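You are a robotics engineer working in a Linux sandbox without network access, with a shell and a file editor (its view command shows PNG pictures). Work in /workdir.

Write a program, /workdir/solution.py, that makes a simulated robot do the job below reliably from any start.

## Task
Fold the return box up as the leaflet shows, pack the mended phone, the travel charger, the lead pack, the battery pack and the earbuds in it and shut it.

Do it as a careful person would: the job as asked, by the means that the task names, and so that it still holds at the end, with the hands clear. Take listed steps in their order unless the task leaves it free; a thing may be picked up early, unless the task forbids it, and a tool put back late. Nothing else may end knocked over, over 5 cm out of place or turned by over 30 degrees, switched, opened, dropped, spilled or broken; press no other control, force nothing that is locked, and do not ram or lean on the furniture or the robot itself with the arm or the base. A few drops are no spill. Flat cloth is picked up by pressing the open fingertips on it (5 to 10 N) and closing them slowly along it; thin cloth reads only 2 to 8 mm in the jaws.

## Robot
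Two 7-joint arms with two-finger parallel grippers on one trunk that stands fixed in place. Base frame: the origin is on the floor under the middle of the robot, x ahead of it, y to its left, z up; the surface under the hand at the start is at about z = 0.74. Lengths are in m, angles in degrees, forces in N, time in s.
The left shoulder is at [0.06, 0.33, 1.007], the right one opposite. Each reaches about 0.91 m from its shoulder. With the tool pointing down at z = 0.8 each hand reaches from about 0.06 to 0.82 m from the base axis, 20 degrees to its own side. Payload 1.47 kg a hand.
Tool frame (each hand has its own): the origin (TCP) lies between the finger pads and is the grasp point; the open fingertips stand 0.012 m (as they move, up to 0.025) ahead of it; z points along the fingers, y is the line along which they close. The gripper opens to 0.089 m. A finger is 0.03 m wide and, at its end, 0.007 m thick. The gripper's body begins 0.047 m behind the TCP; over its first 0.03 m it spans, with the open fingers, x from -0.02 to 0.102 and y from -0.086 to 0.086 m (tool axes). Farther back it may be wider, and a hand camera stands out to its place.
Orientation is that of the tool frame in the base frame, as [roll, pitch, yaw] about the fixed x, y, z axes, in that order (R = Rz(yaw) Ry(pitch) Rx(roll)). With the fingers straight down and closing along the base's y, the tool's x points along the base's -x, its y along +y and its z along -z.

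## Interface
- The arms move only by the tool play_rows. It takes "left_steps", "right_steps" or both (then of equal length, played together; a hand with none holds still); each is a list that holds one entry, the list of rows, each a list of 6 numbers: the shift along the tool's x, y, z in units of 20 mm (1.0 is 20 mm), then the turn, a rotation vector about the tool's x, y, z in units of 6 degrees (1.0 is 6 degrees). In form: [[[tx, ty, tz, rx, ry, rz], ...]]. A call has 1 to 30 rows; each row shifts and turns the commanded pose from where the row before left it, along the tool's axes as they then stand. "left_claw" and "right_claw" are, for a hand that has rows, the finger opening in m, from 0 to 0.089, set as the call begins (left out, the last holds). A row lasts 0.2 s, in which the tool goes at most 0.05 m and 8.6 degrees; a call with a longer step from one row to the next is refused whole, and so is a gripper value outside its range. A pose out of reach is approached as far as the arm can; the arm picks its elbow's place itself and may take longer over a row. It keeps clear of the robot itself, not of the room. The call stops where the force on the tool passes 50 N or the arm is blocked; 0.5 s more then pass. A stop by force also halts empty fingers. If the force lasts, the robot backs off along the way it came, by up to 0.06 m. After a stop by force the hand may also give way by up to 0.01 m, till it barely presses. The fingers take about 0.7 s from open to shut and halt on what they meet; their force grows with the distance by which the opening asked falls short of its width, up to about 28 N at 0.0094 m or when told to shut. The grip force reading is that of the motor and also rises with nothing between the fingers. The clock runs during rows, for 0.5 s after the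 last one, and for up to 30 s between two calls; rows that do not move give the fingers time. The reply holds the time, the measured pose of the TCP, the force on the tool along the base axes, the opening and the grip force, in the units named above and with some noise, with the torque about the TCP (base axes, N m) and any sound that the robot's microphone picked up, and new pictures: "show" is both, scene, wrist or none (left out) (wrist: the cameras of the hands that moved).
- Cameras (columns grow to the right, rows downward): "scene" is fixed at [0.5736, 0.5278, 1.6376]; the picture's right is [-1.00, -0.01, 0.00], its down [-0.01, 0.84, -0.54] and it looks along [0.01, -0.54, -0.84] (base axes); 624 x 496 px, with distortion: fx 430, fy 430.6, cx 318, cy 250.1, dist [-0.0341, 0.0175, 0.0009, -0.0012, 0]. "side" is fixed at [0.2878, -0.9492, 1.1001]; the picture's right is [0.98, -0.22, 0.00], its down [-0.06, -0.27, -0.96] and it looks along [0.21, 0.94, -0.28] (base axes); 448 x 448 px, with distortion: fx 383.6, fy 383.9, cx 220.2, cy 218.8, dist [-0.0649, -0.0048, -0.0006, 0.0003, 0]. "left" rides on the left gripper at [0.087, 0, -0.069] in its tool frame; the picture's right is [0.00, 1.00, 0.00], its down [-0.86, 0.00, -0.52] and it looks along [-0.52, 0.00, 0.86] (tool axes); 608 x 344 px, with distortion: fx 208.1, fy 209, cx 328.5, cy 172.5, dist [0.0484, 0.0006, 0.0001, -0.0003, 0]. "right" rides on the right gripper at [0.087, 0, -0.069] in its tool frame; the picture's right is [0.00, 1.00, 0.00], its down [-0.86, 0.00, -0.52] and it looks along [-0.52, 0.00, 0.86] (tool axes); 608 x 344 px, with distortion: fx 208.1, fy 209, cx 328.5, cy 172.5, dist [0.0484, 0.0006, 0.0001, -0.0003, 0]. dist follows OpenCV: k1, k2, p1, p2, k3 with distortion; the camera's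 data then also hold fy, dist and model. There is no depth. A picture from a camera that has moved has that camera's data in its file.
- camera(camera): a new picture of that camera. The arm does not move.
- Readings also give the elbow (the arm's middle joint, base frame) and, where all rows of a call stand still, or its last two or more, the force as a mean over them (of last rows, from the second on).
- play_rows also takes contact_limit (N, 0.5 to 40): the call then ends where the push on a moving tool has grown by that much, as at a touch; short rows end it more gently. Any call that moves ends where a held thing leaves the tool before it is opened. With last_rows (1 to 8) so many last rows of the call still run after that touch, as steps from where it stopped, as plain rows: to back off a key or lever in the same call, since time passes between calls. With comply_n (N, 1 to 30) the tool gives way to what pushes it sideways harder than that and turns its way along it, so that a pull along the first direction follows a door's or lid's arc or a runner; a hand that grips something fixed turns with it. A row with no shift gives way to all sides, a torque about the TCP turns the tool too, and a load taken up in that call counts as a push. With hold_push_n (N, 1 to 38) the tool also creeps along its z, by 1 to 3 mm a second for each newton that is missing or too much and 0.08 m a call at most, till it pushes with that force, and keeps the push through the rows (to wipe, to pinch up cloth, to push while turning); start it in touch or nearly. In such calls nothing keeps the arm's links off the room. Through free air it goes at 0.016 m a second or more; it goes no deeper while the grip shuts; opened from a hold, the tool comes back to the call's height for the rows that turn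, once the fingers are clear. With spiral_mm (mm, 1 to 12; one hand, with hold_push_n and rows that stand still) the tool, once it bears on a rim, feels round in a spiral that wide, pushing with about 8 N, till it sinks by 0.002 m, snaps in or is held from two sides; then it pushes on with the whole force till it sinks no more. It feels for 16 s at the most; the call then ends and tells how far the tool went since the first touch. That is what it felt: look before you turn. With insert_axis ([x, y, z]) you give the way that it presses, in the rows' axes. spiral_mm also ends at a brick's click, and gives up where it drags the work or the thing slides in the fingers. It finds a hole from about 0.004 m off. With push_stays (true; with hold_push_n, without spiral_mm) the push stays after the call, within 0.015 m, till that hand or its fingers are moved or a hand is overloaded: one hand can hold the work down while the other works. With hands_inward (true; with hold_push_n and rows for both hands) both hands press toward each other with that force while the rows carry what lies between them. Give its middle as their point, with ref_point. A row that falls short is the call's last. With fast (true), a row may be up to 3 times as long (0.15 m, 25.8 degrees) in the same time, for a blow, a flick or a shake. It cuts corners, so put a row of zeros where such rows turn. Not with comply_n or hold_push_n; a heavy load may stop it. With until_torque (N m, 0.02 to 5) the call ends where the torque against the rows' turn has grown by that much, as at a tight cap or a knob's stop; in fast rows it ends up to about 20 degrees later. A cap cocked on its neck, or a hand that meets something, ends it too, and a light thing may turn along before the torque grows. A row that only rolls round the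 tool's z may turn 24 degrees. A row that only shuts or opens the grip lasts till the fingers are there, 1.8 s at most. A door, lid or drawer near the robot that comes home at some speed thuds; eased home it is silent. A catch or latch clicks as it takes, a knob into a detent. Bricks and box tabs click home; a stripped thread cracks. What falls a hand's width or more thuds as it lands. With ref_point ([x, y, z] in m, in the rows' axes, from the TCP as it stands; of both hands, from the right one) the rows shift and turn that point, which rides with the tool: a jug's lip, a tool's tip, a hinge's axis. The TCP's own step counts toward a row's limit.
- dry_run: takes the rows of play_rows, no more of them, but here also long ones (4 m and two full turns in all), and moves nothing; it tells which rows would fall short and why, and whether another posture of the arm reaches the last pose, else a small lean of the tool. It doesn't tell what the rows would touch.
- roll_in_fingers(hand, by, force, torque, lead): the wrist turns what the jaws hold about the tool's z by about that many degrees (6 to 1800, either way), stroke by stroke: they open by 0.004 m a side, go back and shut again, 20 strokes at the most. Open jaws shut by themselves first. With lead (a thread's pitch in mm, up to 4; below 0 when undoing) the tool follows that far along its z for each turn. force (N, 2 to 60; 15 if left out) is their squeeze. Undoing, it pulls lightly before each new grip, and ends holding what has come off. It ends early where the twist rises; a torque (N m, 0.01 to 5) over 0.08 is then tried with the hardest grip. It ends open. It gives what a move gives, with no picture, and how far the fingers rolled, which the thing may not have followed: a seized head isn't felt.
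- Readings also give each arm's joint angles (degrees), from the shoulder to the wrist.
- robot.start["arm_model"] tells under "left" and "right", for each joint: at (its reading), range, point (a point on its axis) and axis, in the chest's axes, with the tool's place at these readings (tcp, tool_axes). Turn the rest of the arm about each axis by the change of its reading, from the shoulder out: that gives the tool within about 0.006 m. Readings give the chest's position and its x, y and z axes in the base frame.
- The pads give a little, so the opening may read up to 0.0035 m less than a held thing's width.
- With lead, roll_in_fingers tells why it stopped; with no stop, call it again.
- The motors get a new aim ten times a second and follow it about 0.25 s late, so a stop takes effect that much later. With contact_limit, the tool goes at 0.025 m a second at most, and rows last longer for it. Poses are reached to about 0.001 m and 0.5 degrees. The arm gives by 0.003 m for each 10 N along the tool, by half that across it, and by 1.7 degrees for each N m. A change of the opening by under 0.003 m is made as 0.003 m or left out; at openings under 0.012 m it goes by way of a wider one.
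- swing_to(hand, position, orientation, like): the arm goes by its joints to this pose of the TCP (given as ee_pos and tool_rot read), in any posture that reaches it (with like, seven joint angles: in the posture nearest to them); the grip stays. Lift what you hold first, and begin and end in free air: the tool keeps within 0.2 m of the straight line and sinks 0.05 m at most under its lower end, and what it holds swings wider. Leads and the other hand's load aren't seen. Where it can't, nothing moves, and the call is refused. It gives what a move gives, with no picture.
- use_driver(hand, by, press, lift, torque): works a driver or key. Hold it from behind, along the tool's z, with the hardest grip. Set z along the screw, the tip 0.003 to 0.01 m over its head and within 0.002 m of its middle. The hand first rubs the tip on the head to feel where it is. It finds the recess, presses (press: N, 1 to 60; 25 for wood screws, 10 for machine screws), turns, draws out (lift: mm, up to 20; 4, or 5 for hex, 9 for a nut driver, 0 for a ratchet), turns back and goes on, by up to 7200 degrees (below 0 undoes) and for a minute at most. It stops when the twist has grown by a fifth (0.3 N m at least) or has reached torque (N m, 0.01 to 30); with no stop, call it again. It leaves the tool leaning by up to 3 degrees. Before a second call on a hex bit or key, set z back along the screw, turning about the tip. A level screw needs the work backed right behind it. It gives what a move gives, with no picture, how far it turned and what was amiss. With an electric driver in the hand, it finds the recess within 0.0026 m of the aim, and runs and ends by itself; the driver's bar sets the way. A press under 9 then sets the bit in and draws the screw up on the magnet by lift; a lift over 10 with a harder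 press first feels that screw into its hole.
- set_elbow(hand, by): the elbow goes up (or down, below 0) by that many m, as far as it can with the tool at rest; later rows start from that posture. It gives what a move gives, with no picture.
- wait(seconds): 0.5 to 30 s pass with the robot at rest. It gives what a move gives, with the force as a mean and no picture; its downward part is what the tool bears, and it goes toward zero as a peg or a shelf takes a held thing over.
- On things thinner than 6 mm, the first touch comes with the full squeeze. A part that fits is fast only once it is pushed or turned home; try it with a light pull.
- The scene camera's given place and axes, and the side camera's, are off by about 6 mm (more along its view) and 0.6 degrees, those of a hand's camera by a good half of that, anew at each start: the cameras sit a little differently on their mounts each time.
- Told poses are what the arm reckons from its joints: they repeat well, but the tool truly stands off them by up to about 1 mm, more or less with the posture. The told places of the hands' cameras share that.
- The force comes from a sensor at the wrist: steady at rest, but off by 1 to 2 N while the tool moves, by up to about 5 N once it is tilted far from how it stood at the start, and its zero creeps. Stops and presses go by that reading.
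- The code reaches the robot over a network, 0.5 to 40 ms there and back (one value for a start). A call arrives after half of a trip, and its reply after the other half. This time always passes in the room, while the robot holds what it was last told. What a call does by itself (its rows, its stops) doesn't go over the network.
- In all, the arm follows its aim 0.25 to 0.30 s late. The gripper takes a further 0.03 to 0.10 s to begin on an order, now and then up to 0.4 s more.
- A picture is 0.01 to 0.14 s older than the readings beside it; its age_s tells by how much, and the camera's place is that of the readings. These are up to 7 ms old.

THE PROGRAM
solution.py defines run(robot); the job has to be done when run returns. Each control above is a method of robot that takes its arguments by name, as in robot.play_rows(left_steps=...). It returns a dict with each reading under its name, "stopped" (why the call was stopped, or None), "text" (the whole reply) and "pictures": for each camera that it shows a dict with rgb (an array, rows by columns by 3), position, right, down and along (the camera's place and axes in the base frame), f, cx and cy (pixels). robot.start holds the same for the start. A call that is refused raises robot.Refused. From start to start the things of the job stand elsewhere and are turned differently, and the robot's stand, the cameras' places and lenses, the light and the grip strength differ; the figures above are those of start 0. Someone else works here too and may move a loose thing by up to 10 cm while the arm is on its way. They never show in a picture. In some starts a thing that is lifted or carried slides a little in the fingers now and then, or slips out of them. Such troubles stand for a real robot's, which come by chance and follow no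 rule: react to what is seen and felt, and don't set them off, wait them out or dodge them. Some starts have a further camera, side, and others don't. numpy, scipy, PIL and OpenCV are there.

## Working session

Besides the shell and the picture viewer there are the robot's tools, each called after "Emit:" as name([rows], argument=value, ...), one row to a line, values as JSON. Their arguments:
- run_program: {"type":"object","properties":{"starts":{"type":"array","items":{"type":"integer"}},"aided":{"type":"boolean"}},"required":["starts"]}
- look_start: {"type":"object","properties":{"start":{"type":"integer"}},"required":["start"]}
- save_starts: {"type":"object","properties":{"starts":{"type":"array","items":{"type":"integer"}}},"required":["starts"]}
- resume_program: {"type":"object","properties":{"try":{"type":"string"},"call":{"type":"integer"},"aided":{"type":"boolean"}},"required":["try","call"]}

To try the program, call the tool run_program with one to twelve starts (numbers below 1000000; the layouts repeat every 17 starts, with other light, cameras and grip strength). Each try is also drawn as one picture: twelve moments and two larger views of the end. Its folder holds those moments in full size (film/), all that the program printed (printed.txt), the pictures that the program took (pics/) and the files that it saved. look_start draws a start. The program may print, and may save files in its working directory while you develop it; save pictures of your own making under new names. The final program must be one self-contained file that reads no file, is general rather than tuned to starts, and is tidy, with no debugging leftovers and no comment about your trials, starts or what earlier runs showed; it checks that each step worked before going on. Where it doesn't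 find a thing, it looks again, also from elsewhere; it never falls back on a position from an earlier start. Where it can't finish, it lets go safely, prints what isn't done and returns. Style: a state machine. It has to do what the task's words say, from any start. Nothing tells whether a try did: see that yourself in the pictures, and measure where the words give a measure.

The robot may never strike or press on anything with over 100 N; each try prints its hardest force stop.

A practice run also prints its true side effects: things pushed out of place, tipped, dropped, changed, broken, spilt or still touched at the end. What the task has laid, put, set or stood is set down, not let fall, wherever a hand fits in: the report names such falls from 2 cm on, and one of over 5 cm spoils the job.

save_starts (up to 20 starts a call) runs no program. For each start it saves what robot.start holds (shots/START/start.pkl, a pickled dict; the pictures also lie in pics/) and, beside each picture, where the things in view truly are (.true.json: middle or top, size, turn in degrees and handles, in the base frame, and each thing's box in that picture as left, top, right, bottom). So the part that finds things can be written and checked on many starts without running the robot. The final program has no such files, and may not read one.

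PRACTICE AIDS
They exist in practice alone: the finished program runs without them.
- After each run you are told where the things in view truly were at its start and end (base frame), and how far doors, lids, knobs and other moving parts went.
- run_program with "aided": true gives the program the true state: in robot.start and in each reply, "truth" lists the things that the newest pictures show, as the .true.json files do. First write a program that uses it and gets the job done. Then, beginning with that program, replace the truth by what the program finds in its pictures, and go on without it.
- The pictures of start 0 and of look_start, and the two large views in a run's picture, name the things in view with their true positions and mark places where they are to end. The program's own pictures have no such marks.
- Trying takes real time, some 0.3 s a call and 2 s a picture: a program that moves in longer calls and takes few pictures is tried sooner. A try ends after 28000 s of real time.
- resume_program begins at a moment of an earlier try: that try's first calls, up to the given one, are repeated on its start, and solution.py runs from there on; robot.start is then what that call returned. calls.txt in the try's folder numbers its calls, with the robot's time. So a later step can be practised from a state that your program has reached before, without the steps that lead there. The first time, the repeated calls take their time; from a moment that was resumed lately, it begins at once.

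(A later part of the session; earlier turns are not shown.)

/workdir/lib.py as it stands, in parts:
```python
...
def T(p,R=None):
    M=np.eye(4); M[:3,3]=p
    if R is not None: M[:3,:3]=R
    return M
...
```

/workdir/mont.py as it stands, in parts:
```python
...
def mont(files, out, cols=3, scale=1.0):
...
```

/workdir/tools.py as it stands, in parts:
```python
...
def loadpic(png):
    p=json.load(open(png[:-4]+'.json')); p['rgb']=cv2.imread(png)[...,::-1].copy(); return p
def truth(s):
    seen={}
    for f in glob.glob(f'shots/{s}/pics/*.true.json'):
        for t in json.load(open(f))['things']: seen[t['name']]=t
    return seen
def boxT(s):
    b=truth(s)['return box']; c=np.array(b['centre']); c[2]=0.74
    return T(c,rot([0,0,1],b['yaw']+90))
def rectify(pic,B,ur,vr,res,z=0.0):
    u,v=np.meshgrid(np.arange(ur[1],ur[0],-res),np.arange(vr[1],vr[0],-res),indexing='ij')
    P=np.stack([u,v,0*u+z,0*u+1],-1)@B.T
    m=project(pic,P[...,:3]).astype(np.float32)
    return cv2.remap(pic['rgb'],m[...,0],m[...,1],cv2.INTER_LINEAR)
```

Emit:
run_program(starts=[3,11], aided=true)

```text
start 3: the program crashed; ended at 8 s after 5 calls; force stops 0; side effects: none; picture: runs/009_start3/film.png
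truly, at the start (base frame, m): return box middle [0.49, 0.008, 0.741], turned -93.0 degrees; mended phone middle [0.486, 0.217, 0.748], turned 61.0 degrees; return box inside top [0.491, 0.008, 0.743], turned -93.0 degrees; travel charger middle [0.617, 0.27, 0.751], turned -141.0 degrees; lead pack middle [0.46, -0.296, 0.75], turned -52.0 degrees; battery pack middle [0.602, -0.211, 0.748], turned 92.0 degrees; earbuds middle [0.601, -0.31, 0.751], turned -92.0 degrees; return box left front ear middle [0.41, 0.148, 0.741], turned to -0.0 degrees (shut 90.0, open 0.0); return box left side middle [0.498, 0.143, 0.741], turned to 0.0 degrees (shut 90.0, open 0.0); return box front wall middle [0.405, 0.013, 0.741], turned to -0.0 degrees (shut 90.0, open 0.0); return box right front ear middle [0.395, -0.122, 0.741], turned to -0.0 degrees (shut 90.0, open 0.0); return box wall top middle [0.378, 0.014, 0.741], turned to -0.0 degrees (shut 90.0, open 0.0); return box right side middle [0.482, -0.127, 0.741], turned to 0.0 degrees (shut 90.0, open 0.0); return box left back ear middle [0.582, 0.138, 0.741], turned to 0.0 degrees (shut 90.0, open 0.0); return box inner wall middle [0.351, 0.016, 0.741], turned to -0.0 degrees (shut 90.0, open 0.0); return box back wall middle [0.575, 0.003, 0.741], turned to -0.0 degrees (shut 90.0, open 0.0)
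truly, at the end (base frame, m): return box middle [0.49, 0.008, 0.741], turned -93.0 degrees; mended phone middle [0.486, 0.217, 0.748], turned 61.0 degrees; return box inside top [0.491, 0.008, 0.743], turned -93.0 degrees; travel charger middle [0.617, 0.27, 0.751], turned -141.0 degrees; lead pack middle [0.46, -0.296, 0.75], turned -52.0 degrees; battery pack middle [0.602, -0.211, 0.748], turned 92.0 degrees; earbuds middle [0.601, -0.31, 0.751], turned -92.0 degrees; return box front wall middle [0.405, 0.013, 0.741], turned to -0.0 degrees (shut 90.0, open 0.0); return box wall top middle [0.378, 0.014, 0.741], turned to -0.0 degrees (shut 90.0, open 0.0); return box inner wall middle [0.351, 0.016, 0.741], turned to -0.0 degrees (shut 90.0, open 0.0); return box right front ear middle [0.395, -0.122, 0.741], turned to -0.0 degrees (shut 90.0, open 0.0); return box right side middle [0.482, -0.127, 0.741], turned to 0.0 degrees (shut 90.0, open 0.0); return box back wall middle [0.575, 0.003, 0.741], turned to -0.0 degrees (shut 90.0, open 0.0); return box left front ear middle [0.41, 0.148, 0.741], turned to -0.0 degrees (shut 90.0, open 0.0); return box right back ear middle [0.567, -0.132, 0.741], turned to 0.0 degrees (shut 90.0, open 0.0); return box left side middle [0.498, 0.143, 0.741], turned to 0.0 degrees (shut 90.0, open 0.0)
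truly, parts that move: return box left front ear turns from 90 (shut) to 0 (open) degrees: -0 at the start, -0 to -0 on the way, -0 at the end; return box left side turns from 90 (shut) to 0 (open) degrees: 0 at the start, 0 to 0 on the way, 0 at the end; return box front wall turns from 90 (shut) to 0 (open) degrees: -0 at the start, -0 to -0 on the way, -0 at the end; return box right front ear turns from 90 (shut) to 0 (open) degrees: -0 at the start, -0 to -0 on the way, -0 at the end; return box wall top turns from 90 (shut) to 0 (open) degrees: -0 at the start, -0 to -0 on the way, -0 at the end; return box right side turns from 90 (shut) to 0 (open) degrees: 0 at the start, 0 to 0 on the way, 0 at the end; return box left back ear turns from 90 (shut) to 0 (open) degrees: 0 at the start, 0 to 0 on the way, 0 at the end; return box inner wall turns from 90 (shut) to 0 (open) degrees: -0 at the start, -0 to -0 on the way, -0 at the end
Traceback (most recent call last):
  File "solution.py", line 113, in run
    b.move(left=T([0.42,-0.03,0.87],H),right=cam([0.42,-0.02,1.06]),show='wrist'); say(b.pose('left').tolist())
    ~~~~~~^^^^^^^^^^^^^^^^^^^^^^^^^^^^^^^^^^^^^^^^^^^^^^^^^^^^^^^^^^^^^^^^^^^^^^^
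  File "solution.py", line 71, in move
    s.log(way,o); raise RuntimeError('reach')
                  ^^^^^^^^^^^^^^^^^^^^^^^^^^^
RuntimeError: reach

start 11: the program ran to its end; ended at 79 s after 24 calls; force stops 0; side effects: px box lid is still touched; picture: runs/009_start11/film.png
truly, at the start (base frame, m): return box middle [0.382, 0.005, 0.741], turned -69.0 degrees; mended phone middle [0.39, 0.286, 0.748], turned 107.0 degrees; return box inside top [0.383, 0.006, 0.743], turned -69.0 degrees; travel charger middle [0.274, 0.201, 0.751], turned -164.0 degrees; lead pack middle [0.33, -0.325, 0.75], turned -154.0 degrees; battery pack middle [0.458, -0.26, 0.748], turned -18.0 degrees; earbuds middle [0.264, -0.198, 0.751], turned 10.0 degrees; return box left side middle [0.334, 0.132, 0.741], turned to 0.0 degrees (shut 90.0, open 0.0); return box left back ear middle [0.414, 0.162, 0.741], turned to 0.0 degrees (shut 90.0, open 0.0); return box right front ear middle [0.347, -0.152, 0.741], turned to -0.0 degrees (shut 90.0, open 0.0); return box leaflet middle [0.615, -0.365, 0.873], turned -92.0 degrees; return box back wall middle [0.461, 0.035, 0.741], turned to -0.0 degrees (shut 90.0, open 0.0); return box right side middle [0.429, -0.121, 0.741], turned to 0.0 degrees (shut 90.0, open 0.0); return box left front ear middle [0.252, 0.101, 0.741], turned to -0.0 degrees (shut 90.0, open 0.0); return box front wall middle [0.302, -0.024, 0.741], turned to -0.0 degrees (shut 90.0, open 0.0); return box left lid wing middle [0.495, 0.181, 0.741], turned to 0.0 degrees (shut 90.0, open 0.0)
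truly, at the end (base frame, m): return box middle [0.385, 0.004, 0.742], turned -69.0 degrees; mended phone middle [0.39, 0.286, 0.748], turned 107.0 degrees; return box inside top [0.386, 0.005, 0.743], turned -69.0 degrees; travel charger middle [0.274, 0.201, 0.751], turned -164.0 degrees; lead pack middle [0.33, -0.325, 0.75], turned -154.0 degrees; battery pack middle [0.458, -0.26, 0.748], turned -18.0 degrees; earbuds middle [0.264, -0.198, 0.751], turned 10.0 degrees; return box left lid wing middle [0.505, 0.16, 0.758], turned to 103.2 degrees (shut 90.0, open 0.0); return box right lid wing middle [0.586, -0.052, 0.742], turned to 0.3 degrees (shut 90.0, open 0.0); return box lid middle [0.539, 0.063, 0.741], turned to 0.0 degrees (shut 90.0, open 0.0); return box lid flap middle [0.61, 0.09, 0.742], turned to 0.2 degrees (shut 90.0, open 0.0); return box left back ear middle [0.416, 0.161, 0.742], turned to 0.0 degrees (shut 90.0, open 0.0); return box right back ear middle [0.512, -0.092, 0.742], turned to -0.0 degrees (shut 90.0, open 0.0); return box back wall middle [0.464, 0.035, 0.741], turned to -0.1 degrees (shut 90.0, open 0.0); return box left side middle [0.337, 0.131, 0.742], turned to 0.0 degrees (shut 90.0, open 0.0); return box right side middle [0.433, -0.122, 0.742], turned to 0.0 degrees (shut 90.0, open 0.0)
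truly, parts that move: return box left side turns from 90 (shut) to 0 (open) degrees: 0 at the start, 0 to 0 on the way, 0 at the end; return box left back ear turns from 90 (shut) to 0 (open) degrees: 0 at the start, 0 to 0 on the way, 0 at the end; return box right front ear turns from 90 (shut) to 0 (open) degrees: -0 at the start, -0 to -0 on the way, -0 at the end; return box back wall turns from 90 (shut) to 0 (open) degrees: -0 at the start, -0.1 to -0 on the way, -0.1 at the end; return box right side turns from 90 (shut) to 0 (open) degrees: 0 at the start, 0 to 0 on the way, 0 at the end; return box left front ear turns from 90 (shut) to 0 (open) degrees: -0 at the start, -0 to -0 on the way, -0 at the end; return box front wall turns from 90 (shut) to 0 (open) degrees: -0 at the start, -0 to -0 on the way, -0 at the end; return box left lid wing turns from 90 (shut) to 0 (open) degrees: 0 at the start, 0 to 172 on the way, 103.2 at the end
```

```bash
cd /workdir; for d in $(ls -d runs/* | tail -2); do echo $d; cat $d/log.txt | cut -c1-200; ls $d/pics | grep png; done
```

```text
runs/009_start11
#4 t=8.6 L(178.2,167.9,-0.2) e0.6 F(0.0,0.3,0.5) w0 R(179.1,-69.3,2.6) e0.1 F(-8.0,-4.1,19.6) w0 |  box(0,1,-0,t0)
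#5 t=9.4 L(179.0,159.7,-0.1) e5.2 F(-1.6,9.9,5.5) w0 R(179.5,-69.8,2.6) e0.5 F(-7.4,-4.4,19.6) w0 |  box(1,-0,-0,t0)
#6 t=11.4 L(179.2,145.2,29.7) e7.2 F(-2.2,13.4,9.6) w0 R(180.5,-71.2,2.9) e2.2 F(-5.0,-5.2,18.4) w0 | LLW=50 box(2,-2,-0,t0)
#7 t=12.9 L(179.1,166.3,6.8) e4.5 F(-2.4,1.5,8.7) w0 R(180.6,-71.1,2.9) e2.3 F(-5.4,-5.5,19.9) w0 | LLW=22 box(2,-2,-0,t0)
cmd 120 ang 112.9 Ft 2.9 Fr 1.4 edge v-14.0 z30.7 | LLW=113 box(2,-2,-0,t0)
cmd 50 ang 56.2 Ft -0.0 Fr -0.5 edge v21.3 z24.7 | LLW=56 box(2,-2,-0,t0)
cmd 120 ang 111.8 Ft 2.4 Fr 0.2 edge v-13.3 z30.1 | LLW=112 box(2,-2,-0,t0)
cmd 120 ang 112.6 Ft 2.4 Fr 0.4 edge v-13.6 z30.0 | LLW=113 box(2,-2,-0,t0)
cmd 50 ang 65.9 Ft -0.2 Fr -0.4 edge v21.1 z24.2 | LLW=66 box(2,-2,-0,t0)
cmd 150 ang 145.0 Ft 2.1 Fr 0.1 edge v-26.1 z19.1 | LLW=145 box(2,-2,-0,t0)
cmd 60 ang 74.1 Ft -0.0 Fr -0.3 edge v16.6 z27.5 | LLW=74 box(2,-2,-0,t0)
cmd 165 ang 159.5 Ft 2.5 Fr -0.2 edge v-29.7 z12.6 | LLW=160 box(2,-2,-0,t0)
cmd 70 ang 82.0 Ft 0.0 Fr -0.3 edge v11.8 z30.6 | LLW=82 box(2,-2,-0,t0)
cmd 172 ang 168.3 Ft 2.1 Fr 0.1 edge v-31.0 z8.6 | LLW=168 box(2,-2,-0,t0)
cmd 70 ang 88.4 Ft -0.0 Fr -0.3 edge v11.6 z30.3 | LLW=88 box(2,-2,-0,t0)
cmd 180 ang 172.0 Ft 6.4 Fr -1.7 edge v-31.4 z6.5 | LLW=172 box(2,-2,-0,t0)
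cmd 70 ang 93.7 Ft -0.1 Fr -0.4 edge v11.7 z30.6 | LLW=94 box(2,-2,-0,t0)
cmd 190 ang 172.0 Ft 18.5 Fr -4.3 edge v-31.4 z6.3 | LLW=172 box(2,-2,-0,t0)
cmd 190 ang 172.0 Ft 18.0 Fr -4.1 edge v-31.5 z6.3 | LLW=172 box(2,-2,-0,t0)
cmd 70 ang 103.2 Ft -0.4 Fr -0.4 edge v11.9 z30.1 | LLW=103 box(2,-2,-0,t0)
cmd 70 ang 103.2 Ft -0.1 Fr -0.3 edge v11.8 z30.2 | LLW=103 box(2,-2,-0,t0)
000_left.png
000_right.png
000_scene.png
000_side.png
002_left.png
002_right.png
002_scene.png
runs/009_start3
#1 t=2.4 L(-79.7,176.2,154.4) e1.0 F(-0.1,-0.1,0.4) w89 R(-28.8,-159.3,265.5) e0.5 F(-0.1,-0.4,0.0) w89 |  box(0,0,-0,t0)
#2 t=4.1 L(-66.8,-53.9,130.3) e0.6 F(0.3,-0.2,0.1) w89 R(-28.8,-159.8,265.6) e0.4 F(0.2,0.0,0.0) w89 |  box(0,0,-0,t0)
#3 t=5.6 L(-67.1,-53.9,130.3) e0.4 F(-0.1,-0.0,0.2) w89 R(-37.1,-9.9,265.7) e0.2 F(0.1,0.3,-0.2) w89 |  box(0,0,-0,t0)
[[-0.9999969538288953, -0.0017453257076118658, 0.0017453283658983231, 0.4202], [-0.0017453257076118802, -3.0461711049700746e-06, -0.9999984769132877, -0.0301], [0.0017453283658983088, -0.9999984769132
#4 t=7.3 L(-66.3,-66.0,130.3) e0.4 F(-0.2,-0.2,0.3) w0 R(-41.1,69.8,266.2) e0.7 F(0.1,0.0,0.1) w89 |  box(0,0,-0,t0)
[[-0.9999878153526973, -0.0034906301489807754, 0.0034906514152236385, 0.4203], [-0.0034906301489806817, -1.2184647302848628e-05, -0.9999939076577903, -0.0301], [0.003490651415223732, -0.99999390765779
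#5 t=8.5 L(-67.2,-66.4,130.8) e1.3 F(-0.3,0.2,0.3) w0 R(-39.5,44.9,250.8) e87.5 F(-0.0,0.1,0.0) w89 left hand out of reach, approached as far as the arm can: row 3 (row 3: joint 2, 7 at its end (1 is 
000_left.png
000_right.png
000_scene.png
000_side.png
003_right.png
005_left.png
005_right.png
006_left.png
006_right.png
```

```bash
cd /workdir; ls; ls exp runs v | head -100; cat lib.py; cat mk.sh; cat tools.py
```

```text
__pycache__
exp
lib.py
mk.sh
mont.py
pics
runs
shots
solution.py
start0
tools.py
v
exp:
e1.py
e2.py
e3.py
e4.py
e5.py

runs:
002_start3
003_start3
004_start15
004_start3
005_start15
005_start3
005_start4
006_start3
007_start15
007_start3
008_start3
009_start11
009_start3

v:
a.png
b.png
import numpy as np, cv2, json, pickle
from scipy.spatial.transform import Rotation as Rot
np.set_printoptions(precision=4, suppress=True, linewidth=200)
HANDS=('left','right')
_LOG=[]
def say(*a):
    with open('log.txt','a') as f: print(*a,file=f)

def unit(v):
    v=np.asarray(v,float); return v/np.linalg.norm(v)
def T(p,R=None):
    M=np.eye(4); M[:3,3]=p
    if R is not None: M[:3,:3]=R
    return M
def rot(axis,deg): return Rot.from_rotvec(unit(axis)*np.radians(deg)).as_matrix()
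def frame(z,x):
    z=unit(z); x=unit(np.asarray(x,float)-z*np.dot(x,z)); return np.c_[x,np.cross(z,x),z]
DOWN=frame([0,0,-1],[-1,0,0])
def interp(A,B,s):
    r=Rot.from_matrix(A[:3,:3].T@B[:3,:3]).as_rotvec()
    return T(A[:3,3]+(B[:3,3]-A[:3,3])*s, A[:3,:3]@Rot.from_rotvec(r*s).as_matrix())
def dist(A,B):
    return np.linalg.norm(A[:3,3]-B[:3,3]), np.degrees(Rot.from_matrix(A[:3,:3].T@B[:3,:3]).magnitude())
def row(A,B):
    D=np.linalg.inv(A)@B
    return [float(x) for x in np.r_[D[:3,3]/0.02, np.degrees(Rot.from_matrix(D[:3,:3]).as_rotvec())/6]]
class Bot:
    def __init__(s,robot):
        s.r=robot; s.last=robot.start; s.truth={}; s.n=0
        s.note(robot.start)
        s.cmd={h:s.pose(h) for h in HANDS}
        s.B=s.boxframe() if 'return box' in s.truth else np.eye(4)
    def state(s):
        if 'return box' not in s.truth: return ''
        ab=lambda k:''.join(w[0] for w in k.split()).upper()
        D=np.linalg.inv(s.B)@s.boxframe(); b=s.truth['return box']
        return '| '+' '.join(f"{ab(k)}={v:.0f}" for k,v in s.angles().items() if abs(v)>0.5)+f" box({D[0,3]*1000:.0f},{D[1,3]*1000:.0f},{np.degrees(np.arctan2(D[1,0],D[0,0])):.0f},t{b['tilt']})"
    def note(s,o):
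        s.last={**s.last,**o}
        tr=o.get('truth')
        if tr:
            if isinstance(tr,dict): tr=tr.get('things',tr)
            for t in tr: s.truth[t['name']]=t
    def pose(s,h):
        return T(s.last[h+'_ee_pos'],Rot.from_euler('xyz',s.last[h+'_tool_rot'],degrees=True).as_matrix())
    def force(s,h): return np.array(s.last[h+'_force'])
    def move(s,left=None,right=None,v=0.04,w=8.0,lc=None,rc=None,hold=0,log=2,**kw):
        way={h:(p if isinstance(p,list) else [p]) for h,p in (('left',left),('right',right)) if p is not None}
        for h,c in (('left',lc),('right',rc)):
            if c is not None and h not in way: way[h]=[s.cmd[h]]
        n=max(len(p) for p in way.values())
        for h in way: way[h]=[s.cmd[h]]+way[h]+[way[h][-1]]*(n-len(way[h]))
        path={h:[s.cmd[h]] for h in way}
        for i in range(n):
            k=1
            for h in way:
                d,a=dist(way[h][i],way[h][i+1]); k=max(k,int(np.ceil(d/v-1e-6)),int(np.ceil(a/w-1e-6)))
            for h in way: path[h]+=[interp(way[h][i],way[h][i+1],(j+1)/k) for j in range(k)]
        for h in way: path[h]+=[path[h][-1]]*hold
        N=len(path[h])-1
        show=kw.pop('show',None)
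        for a in range(0,N,30):
            b=min(N,a+30); args=dict(kw)
            for h in way: args[h+'_steps']=[[row(path[h][i],path[h][i+1]) for i in range(a,b)]]
            if lc is not None: args['left_claw']=lc
            if rc is not None: args['right_claw']=rc
            if show and b==N: args['show']=show
            o=s.r.play_rows(**args); s.note(o); s.n+=1
            for h in way: s.cmd[h]=path[h][b]
            if 'out of reach' in o['text']:
                s.log(way,o); raise RuntimeError('reach')
            if o['stopped'] or 'hold_push_n' in kw or 'comply_n' in kw:
                for h in way: s.cmd[h]=s.pose(h)
            if o['stopped']: break
        if log: s.log(HANDS if log==2 else way,o)
        return o
    def log(s,hs,o):
        msg=f"#{s.n} t={o['clock']:.1f}"
        for h in hs:
            d,a=dist(s.cmd[h],s.pose(h))
            p=(np.linalg.inv(s.B)@s.pose(h)@[0,0,tipz(s.last[h+'_width']),1])[:3]*1000; F=s.B[:3,:3].T@s.force(h)
            msg+=f" {h[0].upper()}({p[0]:.1f},{p[1]:.1f},{p[2]:.1f}) e{d*1000:.1f} F({F[0]:.1f},{F[1]:.1f},{F[2]:.1f}) w{s.last[h+'_width']*1000:.0f}"
        extra=[l for l in o['text'].split('\n') if not l.startswith(('clock','left_','right_','chest','left joints allow','right joints allow'))]
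        say(msg,*[e[:110] for e in extra],s.state())
    def cam(s,c):
        o=s.r.camera(camera=c); s.note(o); s.n+=1
        return o['pictures'][c]
    def boxframe(s):
        b=s.truth['return box']; c=np.array(b['centre']); c[2]=0.74
        return T(c,rot([0,0,1],(b['yaw']+180)%180-90))
    def angles(s):
        return {n[11:]:t['now'] for n,t in s.truth.items() if 'now' in t}

def tipz(w): return 0.120098-0.15+np.sqrt(0.055**2-(w/2-0.009)**2)
def at(B,p,R,off):
    """tool pose (base) with tool point off at box point p, R in box axes"""
    Rb=B[:3,:3]@R
    return T((B@np.r_[p,1])[:3]-Rb@np.asarray(off,float),Rb)
#!/bin/bash
cd /workdir; cat lib.py "$@" > solution.py; python3 -m py_compile solution.py
import numpy as np, cv2, json, pickle, glob
from lib import *
def project(pic,P):
    P=np.asarray(P,float); d=P-np.array(pic['position'])
    z=d@np.array(pic['along']); x=d@np.array(pic['right'])/z; y=d@np.array(pic['down'])/z
    k1,k2,p1,p2,k3=pic['dist']; r2=x*x+y*y; f=1+r2*(k1+r2*(k2+r2*k3))
    u=pic['f']*(x*f+2*p1*x*y+p2*(r2+2*x*x))+pic['cx']; v=pic['fy']*(y*f+p1*(r2+2*y*y)+2*p2*x*y)+pic['cy']
    bad=(z<=0.01)|(r2>4)
    return np.stack([np.where(bad,-1e4,u),np.where(bad,-1e4,v)],-1)
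def loadpic(png):
    p=json.load(open(png[:-4]+'.json')); p['rgb']=cv2.imread(png)[...,::-1].copy(); return p
def truth(s):
    seen={}
    for f in glob.glob(f'shots/{s}/pics/*.true.json'):
        for t in json.load(open(f))['things']: seen[t['name']]=t
    return seen
def boxT(s):
    b=truth(s)['return box']; c=np.array(b['centre']); c[2]=0.74
    return T(c,rot([0,0,1],b['yaw']+90))
def rectify(pic,B,ur,vr,res,z=0.0):
    u,v=np.meshgrid(np.arange(ur[1],ur[0],-res),np.arange(vr[1],vr[0],-res),indexing='ij')
    P=np.stack([u,v,0*u+z,0*u+1],-1)@B.T
    m=project(pic,P[...,:3]).astype(np.float32)
    return cv2.remap(pic['rgb'],m[...,0],m[...,1],cv2.INTER_LINEAR)
```

```bash
cd /workdir; cat exp/e5.py; echo ------; cat exp/e4.py
```

```text
def run(robot):
    b=Bot(robot)
    B=b.B
    yaw=b.truth['return box']['yaw']
    tip=[0,0,tipz(0)]
    if yaw==-93:
        R=DOWN@rot([0,1,0],31.1)
        def cam(c): return T(np.array(c)-R@[0.087,0,-0.069],R)
        H=frame([0,-1,0],[-1,0,0])
        b.move(left=T([0.42,0.2,0.9],frame([0,-1,-0.5],[-1,0,0])),right=cam([0.42,-0.15,1.12]))
        b.move(left=T([0.42,-0.03,0.87],H))
        b.move(right=cam([0.42,0.0,1.12]),show='wrist'); say(b.pose('left').tolist())
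        b.move(right=cam([0.42,0.08,1.12]),lc=0.0,hold=3,show='wrist'); say(b.pose('left').tolist())
        H=frame([0,-1,0],[0,0,-1])
        b.move(left=T([0.42,-0.03,0.87],H),right=cam([0.42,-0.02,1.06]),show='wrist'); say(b.pose('left').tolist())
        for w in (0.04,0.089):
            b.move(left=T([0.42,-0.03,0.87],H),right=cam([0.42,-0.02,1.06]),lc=w,hold=4,show='wrist'); say(b.pose('left').tolist())
        return
    RH=frame([0,0.2,-1],[-1,0,0])
    RR=frame([0,0,-1],[0,-1,0]); e=[0.015,0,tipz(0)]
    u=0.178; h=0.1075
    b.move(right=at(B,[u,-0.07,0.08],RH,tip),left=at(B,[u,0.155,0.08],RR,e),lc=0,rc=0,log=0)
    b.move(right=at(B,[u,-0.07,0.005],RH,tip),left=at(B,[u,0.155,0.005],RR,e),log=0,show='both')
    b.move(right=b.cmd['right'],hold=6,hold_push_n=20,push_stays=True,insert_axis=list(RH.T@[0,0,-1]),log=0)
    b.cmd['left']=b.pose('left')
    r=0.038-0.006; z0=-0.0007
    b.move(left=at(B,[u,0.153,z0],RR,e))
    b.move(left=at(B,[u,h+r,z0],RR,e))
    b.move(left=[at(B,[u,h+r*np.cos(np.radians(a)),z0+r*np.sin(np.radians(a))],RR,e) for a in (5,12,20,30,40,50,60)])
    RR=frame([0,-0.5,-1],[0,-1,0])
    b.move(left=[at(B,[u,0.16,0.03],RR,e),at(B,[u,0.153,0.009],RR,e)])
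    def P(a,r=0.031):
        c,s=np.cos(np.radians(a)),np.sin(np.radians(a))
        return at(B,[u,h+r*c+0.0015*s,0.0015+r*s-0.0015*c],RR if a<120 else frame([0,-0.5*(170-min(a,170))/50-0.1*(min(a,170)-120)/50,-1],[0,-1,0]),e)
    def rep():
        a=np.radians(b.angles()['left lid wing']); F=B[:3,:3].T@b.force('left')
        p=(np.linalg.inv(B)@b.pose('left')@np.r_[e,1])[:3]*1000
        say(f"cmd {cur} ang {np.degrees(a):.1f} Ft {-(-F[1]*np.sin(a)+F[2]*np.cos(a)):.1f} Fr {F[1]*np.cos(a)+F[2]*np.sin(a):.1f} edge v{p[1]-107.5:.1f} z{p[2]:.1f}",b.state())
    cur=14
    for goals in ([120,50],[120,'w',50],[150,60],[165,70],[172,70],[180,70],[190,'w',70]):
        for g in goals:
            if g=='w':
                b.note(robot.wait(seconds=8)); rep(); continue
            o=b.move(left=[P(a) for a in np.linspace(cur,g,int(abs(g-cur)/10)+2)[1:]],hold=1,log=0); cur=g; rep()
            if o['stopped']: say(o['stopped']); return
    b.note(robot.wait(seconds=8)); rep()
------
def run(robot):
    b=Bot(robot)
    B=b.B
    tip=[0,0,tipz(0)]
    RL=frame([0,-0.2,-1],[-1,-0.1,0])
    RR=frame([0,0.5,-1],[0,1,0]); e=[0.015,0,tipz(0)]
    b.move(left=at(B,[0,0.085,0.01],RL,tip),right=at(B,[0,-0.165,0.03],RR,e),log=0)
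    b.move(left=at(B,[0,0.085,0.004],RL,tip),right=at(B,[0,-0.165,0.0085],RR,e),log=0,show='wrist')
    b.move(left=b.cmd['left'],hold=6,hold_push_n=20,push_stays=True,insert_axis=list(RL.T@[0,0,-1]),log=0)
    b.cmd['right']=b.pose('right')
    def P(a,r=0.039):
        c,s=np.cos(np.radians(a)),np.sin(np.radians(a))
        return at(B,[0,-0.1115-r*c-0.0015*s,0.0015+r*s-0.0015*c],RR,e)
    def rep():
        a=np.radians(b.angles()['right side']); F=B[:3,:3].T@b.force('right')
        p=(np.linalg.inv(B)@b.pose('right')@np.r_[e,1])[:3]*1000
        D=(np.linalg.inv(B)@b.boxframe())[:3,3]*1000
        say(f"ang {np.degrees(a):.1f} Ft {-(F[1]*np.sin(a)+F[2]*np.cos(a)):.1f} Fr {-F[1]*np.cos(a)+F[2]*np.sin(a):.1f} edge v{p[1]-D[1]+111.5:.1f} z{p[2]:.1f}")
    cur=12
    for goals in ([30,50,70,90,70,50,35],[70,90,120,100,80,60],[120,150,130,110,90,75],[150,170,150,120,100,85]):
        for g in goals:
            o=b.move(right=[P(a) for a in np.linspace(cur,g,int(abs(g-cur)/10)+2)[1:]],hold=2,log=0); cur=g; rep()
            if o['stopped']: say(o['stopped']); return
        say('--')
    b.note(robot.wait(seconds=5)); rep()
```

View /workdir/start0/pics/000_scene.png

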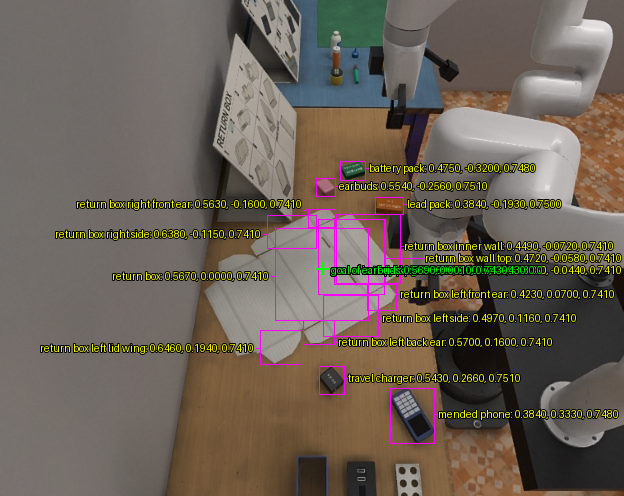

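```bash
cd /workdir; ls runs/009_start3/pics runs/003_start3/pics runs/002_start3/pics; cat mont.py; cat runs/009_start3/log.txt | cut -c1-300
```

```text
runs/002_start3/pics:
000_left.json
000_left.png
000_right.json
000_right.png
000_scene.json
000_scene.png
000_side.json
000_side.png
002_scene.json
002_scene.png
003_left.json
003_left.png
004_left.json
004_left.png
006_left.json
006_left.png
007_left.json
007_left.png
010_right.json
010_right.png
011_right.json
011_right.png
012_right.json
012_right.png
015_right.json
015_right.png
016_right.json
016_right.png
017_right.json
017_right.png
021_side.json
021_side.png
024_side.json
024_side.png

runs/003_start3/pics:
000_left.json
000_left.png
000_right.json
000_right.png
000_scene.json
000_scene.png
000_side.json
000_side.png
001_left.json
001_left.png
001_right.json
001_right.png
001_scene.json
001_scene.png
023_right.json
023_right.png
023_scene.json
023_scene.png
026_right.json
026_right.png
026_scene.json
026_scene.png

runs/009_start3/pics:
000_left.json
000_left.png
000_right.json
000_right.png
000_scene.json
000_scene.png
000_side.json
000_side.png
003_right.json
003_right.png
005_left.json
005_left.png
005_right.json
005_right.png
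006_left.json
006_left.png
006_right.json
006_right.png
import sys, cv2, numpy as np
def mont(files, out, cols=3, scale=1.0):
    ims=[cv2.imread(f) if isinstance(f,str) else f for f in files]
    ims=[cv2.resize(i,None,fx=scale,fy=scale,interpolation=cv2.INTER_CUBIC if scale>1 else cv2.INTER_AREA) for i in ims]
    h=max(i.shape[0] for i in ims); w=max(i.shape[1] for i in ims)
    rows=(len(ims)+cols-1)//cols
    M=np.zeros((rows*h,cols*w,3),np.uint8)
    for k,i in enumerate(ims):
        M[k//cols*h:k//cols*h+i.shape[0],k%cols*w:k%cols*w+i.shape[1]]=i
        lab=files[k] if isinstance(files[k],str) else str(k)
        cv2.putText(M,lab[-26:],(k%cols*w+3,k//cols*h+12),0,0.4,(0,255,255),1)
    cv2.imwrite(out,M)
if __name__=='__main__':
    mont(sys.argv[4:],sys.argv[1],int(sys.argv[2]),float(sys.argv[3]))
#1 t=2.4 L(-79.7,176.2,154.4) e1.0 F(-0.1,-0.1,0.4) w89 R(-28.8,-159.3,265.5) e0.5 F(-0.1,-0.4,0.0) w89 |  box(0,0,-0,t0)
#2 t=4.1 L(-66.8,-53.9,130.3) e0.6 F(0.3,-0.2,0.1) w89 R(-28.8,-159.8,265.6) e0.4 F(0.2,0.0,0.0) w89 |  box(0,0,-0,t0)
#3 t=5.6 L(-67.1,-53.9,130.3) e0.4 F(-0.1,-0.0,0.2) w89 R(-37.1,-9.9,265.7) e0.2 F(0.1,0.3,-0.2) w89 |  box(0,0,-0,t0)
[[-0.9999969538288953, -0.0017453257076118658, 0.0017453283658983231, 0.4202], [-0.0017453257076118802, -3.0461711049700746e-06, -0.9999984769132877, -0.0301], [0.0017453283658983088, -0.9999984769132877, 1.6653345369377348e-16, 0.8703], [0.0, 0.0, 0.0, 1.0]]
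#4 t=7.3 L(-66.3,-66.0,130.3) e0.4 F(-0.2,-0.2,0.3) w0 R(-41.1,69.8,266.2) e0.7 F(0.1,0.0,0.1) w89 |  box(0,0,-0,t0)
[[-0.9999878153526973, -0.0034906301489807754, 0.0034906514152236385, 0.4203], [-0.0034906301489806817, -1.2184647302848628e-05, -0.9999939076577903, -0.0301], [0.003490651415223732, -0.9999939076577903, 2.7755575615628914e-16, 0.8703], [0.0, 0.0, 0.0, 1.0]]
#5 t=8.5 L(-67.2,-66.4,130.8) e1.3 F(-0.3,0.2,0.3) w0 R(-39.5,44.9,250.8) e87.5 F(-0.0,0.1,0.0) w89 left hand out of reach, approached as far as the arm can: row 3 (row 3: joint 2, 7 at its end (1 is at the sho |  box(0,0,-0,t0)
```

```bash
cd /workdir; python3 mont.py v/a.png 1 2 runs/009_start3/pics/003_right.png runs/009_start3/pics/005_right.png
```

```text
(no output)
```

View /workdir/v/a.png

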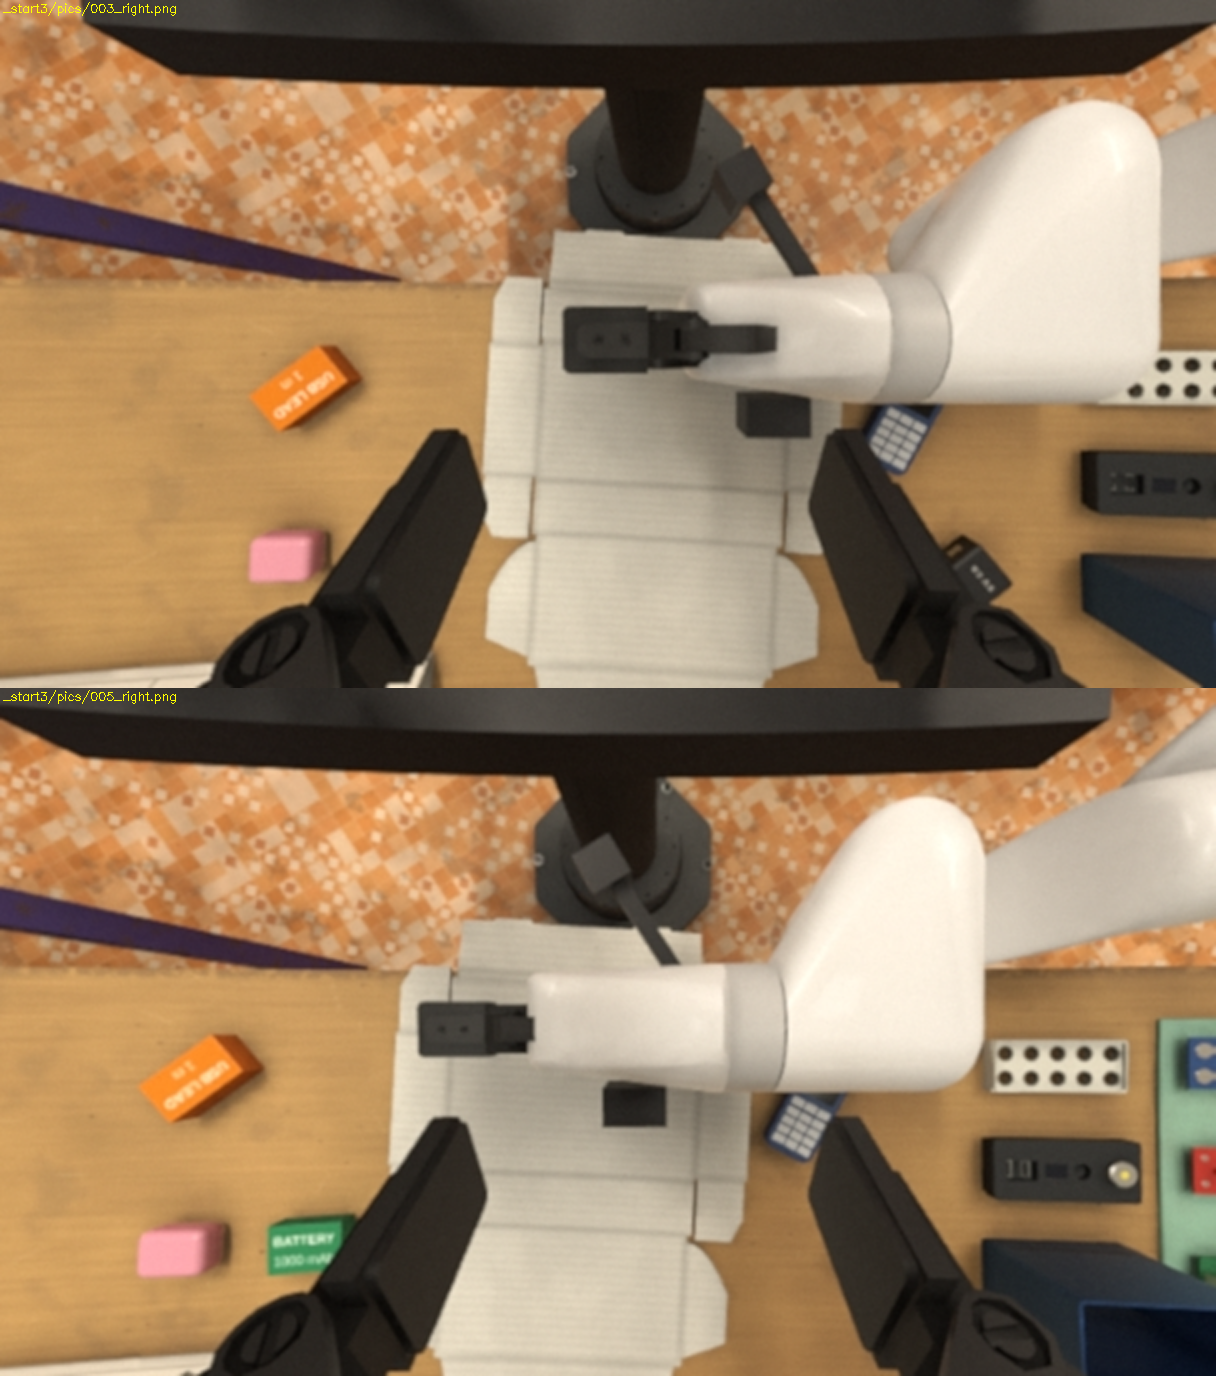

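```bash
cd /workdir; python3 - <<'E'
from tools import *
t=truth(3)
for k,v in t.items():
    if 'now' not in v: print(k,{a:b for a,b in v.items() if a not in('name','box')})
print(t['return box lid'])
E
cat > plan.py <<'E'
from tools import *
from mont import mont
ims=[]
for s in range(17):
    pic=loadpic(f'shots/{s}/pics/000_scene.png')
    im=rectify(pic,T([0,0,0.74]),(0.12,0.96),(-0.55,0.6),0.003)[...,::-1].copy()
    B=boxT(s)
    cv2.putText(im,f"{s}: {B[0,3]:.2f},{B[1,3]:.2f},{np.degrees(np.arctan2(B[1,0],B[0,0])):.0f}",(5,28),0,0.5,(0,0,255),1)
    ims.append(im)
mont(ims,'v/a.png',4,1.0)
E
python3 plan.py
```

```text
return box {'centre': [0.49, 0.008, 0.741], 'size': [0.223, 0.123, 0.003], 'yaw': -93.0, 'tilt': 0, 'foot_top_z': [0.74, 0.743]}
mended phone {'centre': [0.486, 0.217, 0.748], 'size': [0.044, 0.098, 0.016], 'yaw': 61.0, 'tilt': 0, 'foot_top_z': [0.74, 0.756]}
return box inside {'top': [0.491, 0.008, 0.743], 'size': [0.196, 0.086], 'yaw': -93.0}
travel charger {'centre': [0.617, 0.27, 0.751], 'size': [0.042, 0.036, 0.023], 'yaw': -141.0, 'tilt': 0, 'foot_top_z': [0.74, 0.763]}
lead pack {'centre': [0.46, -0.296, 0.75], 'size': [0.068, 0.038, 0.02], 'yaw': -52.0, 'tilt': 0, 'foot_top_z': [0.74, 0.76]}
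battery pack {'centre': [0.602, -0.211, 0.748], 'size': [0.058, 0.04, 0.017], 'yaw': 92.0, 'tilt': 0, 'foot_top_z': [0.74, 0.757]}
earbuds {'centre': [0.601, -0.31, 0.751], 'size': [0.048, 0.038, 0.022], 'yaw': -92.0, 'tilt': 0, 'foot_top_z': [0.74, 0.762]}Traceback (most recent call last):
  File "<stdin>", line 5, in <module>
KeyError: 'return box lid'
```

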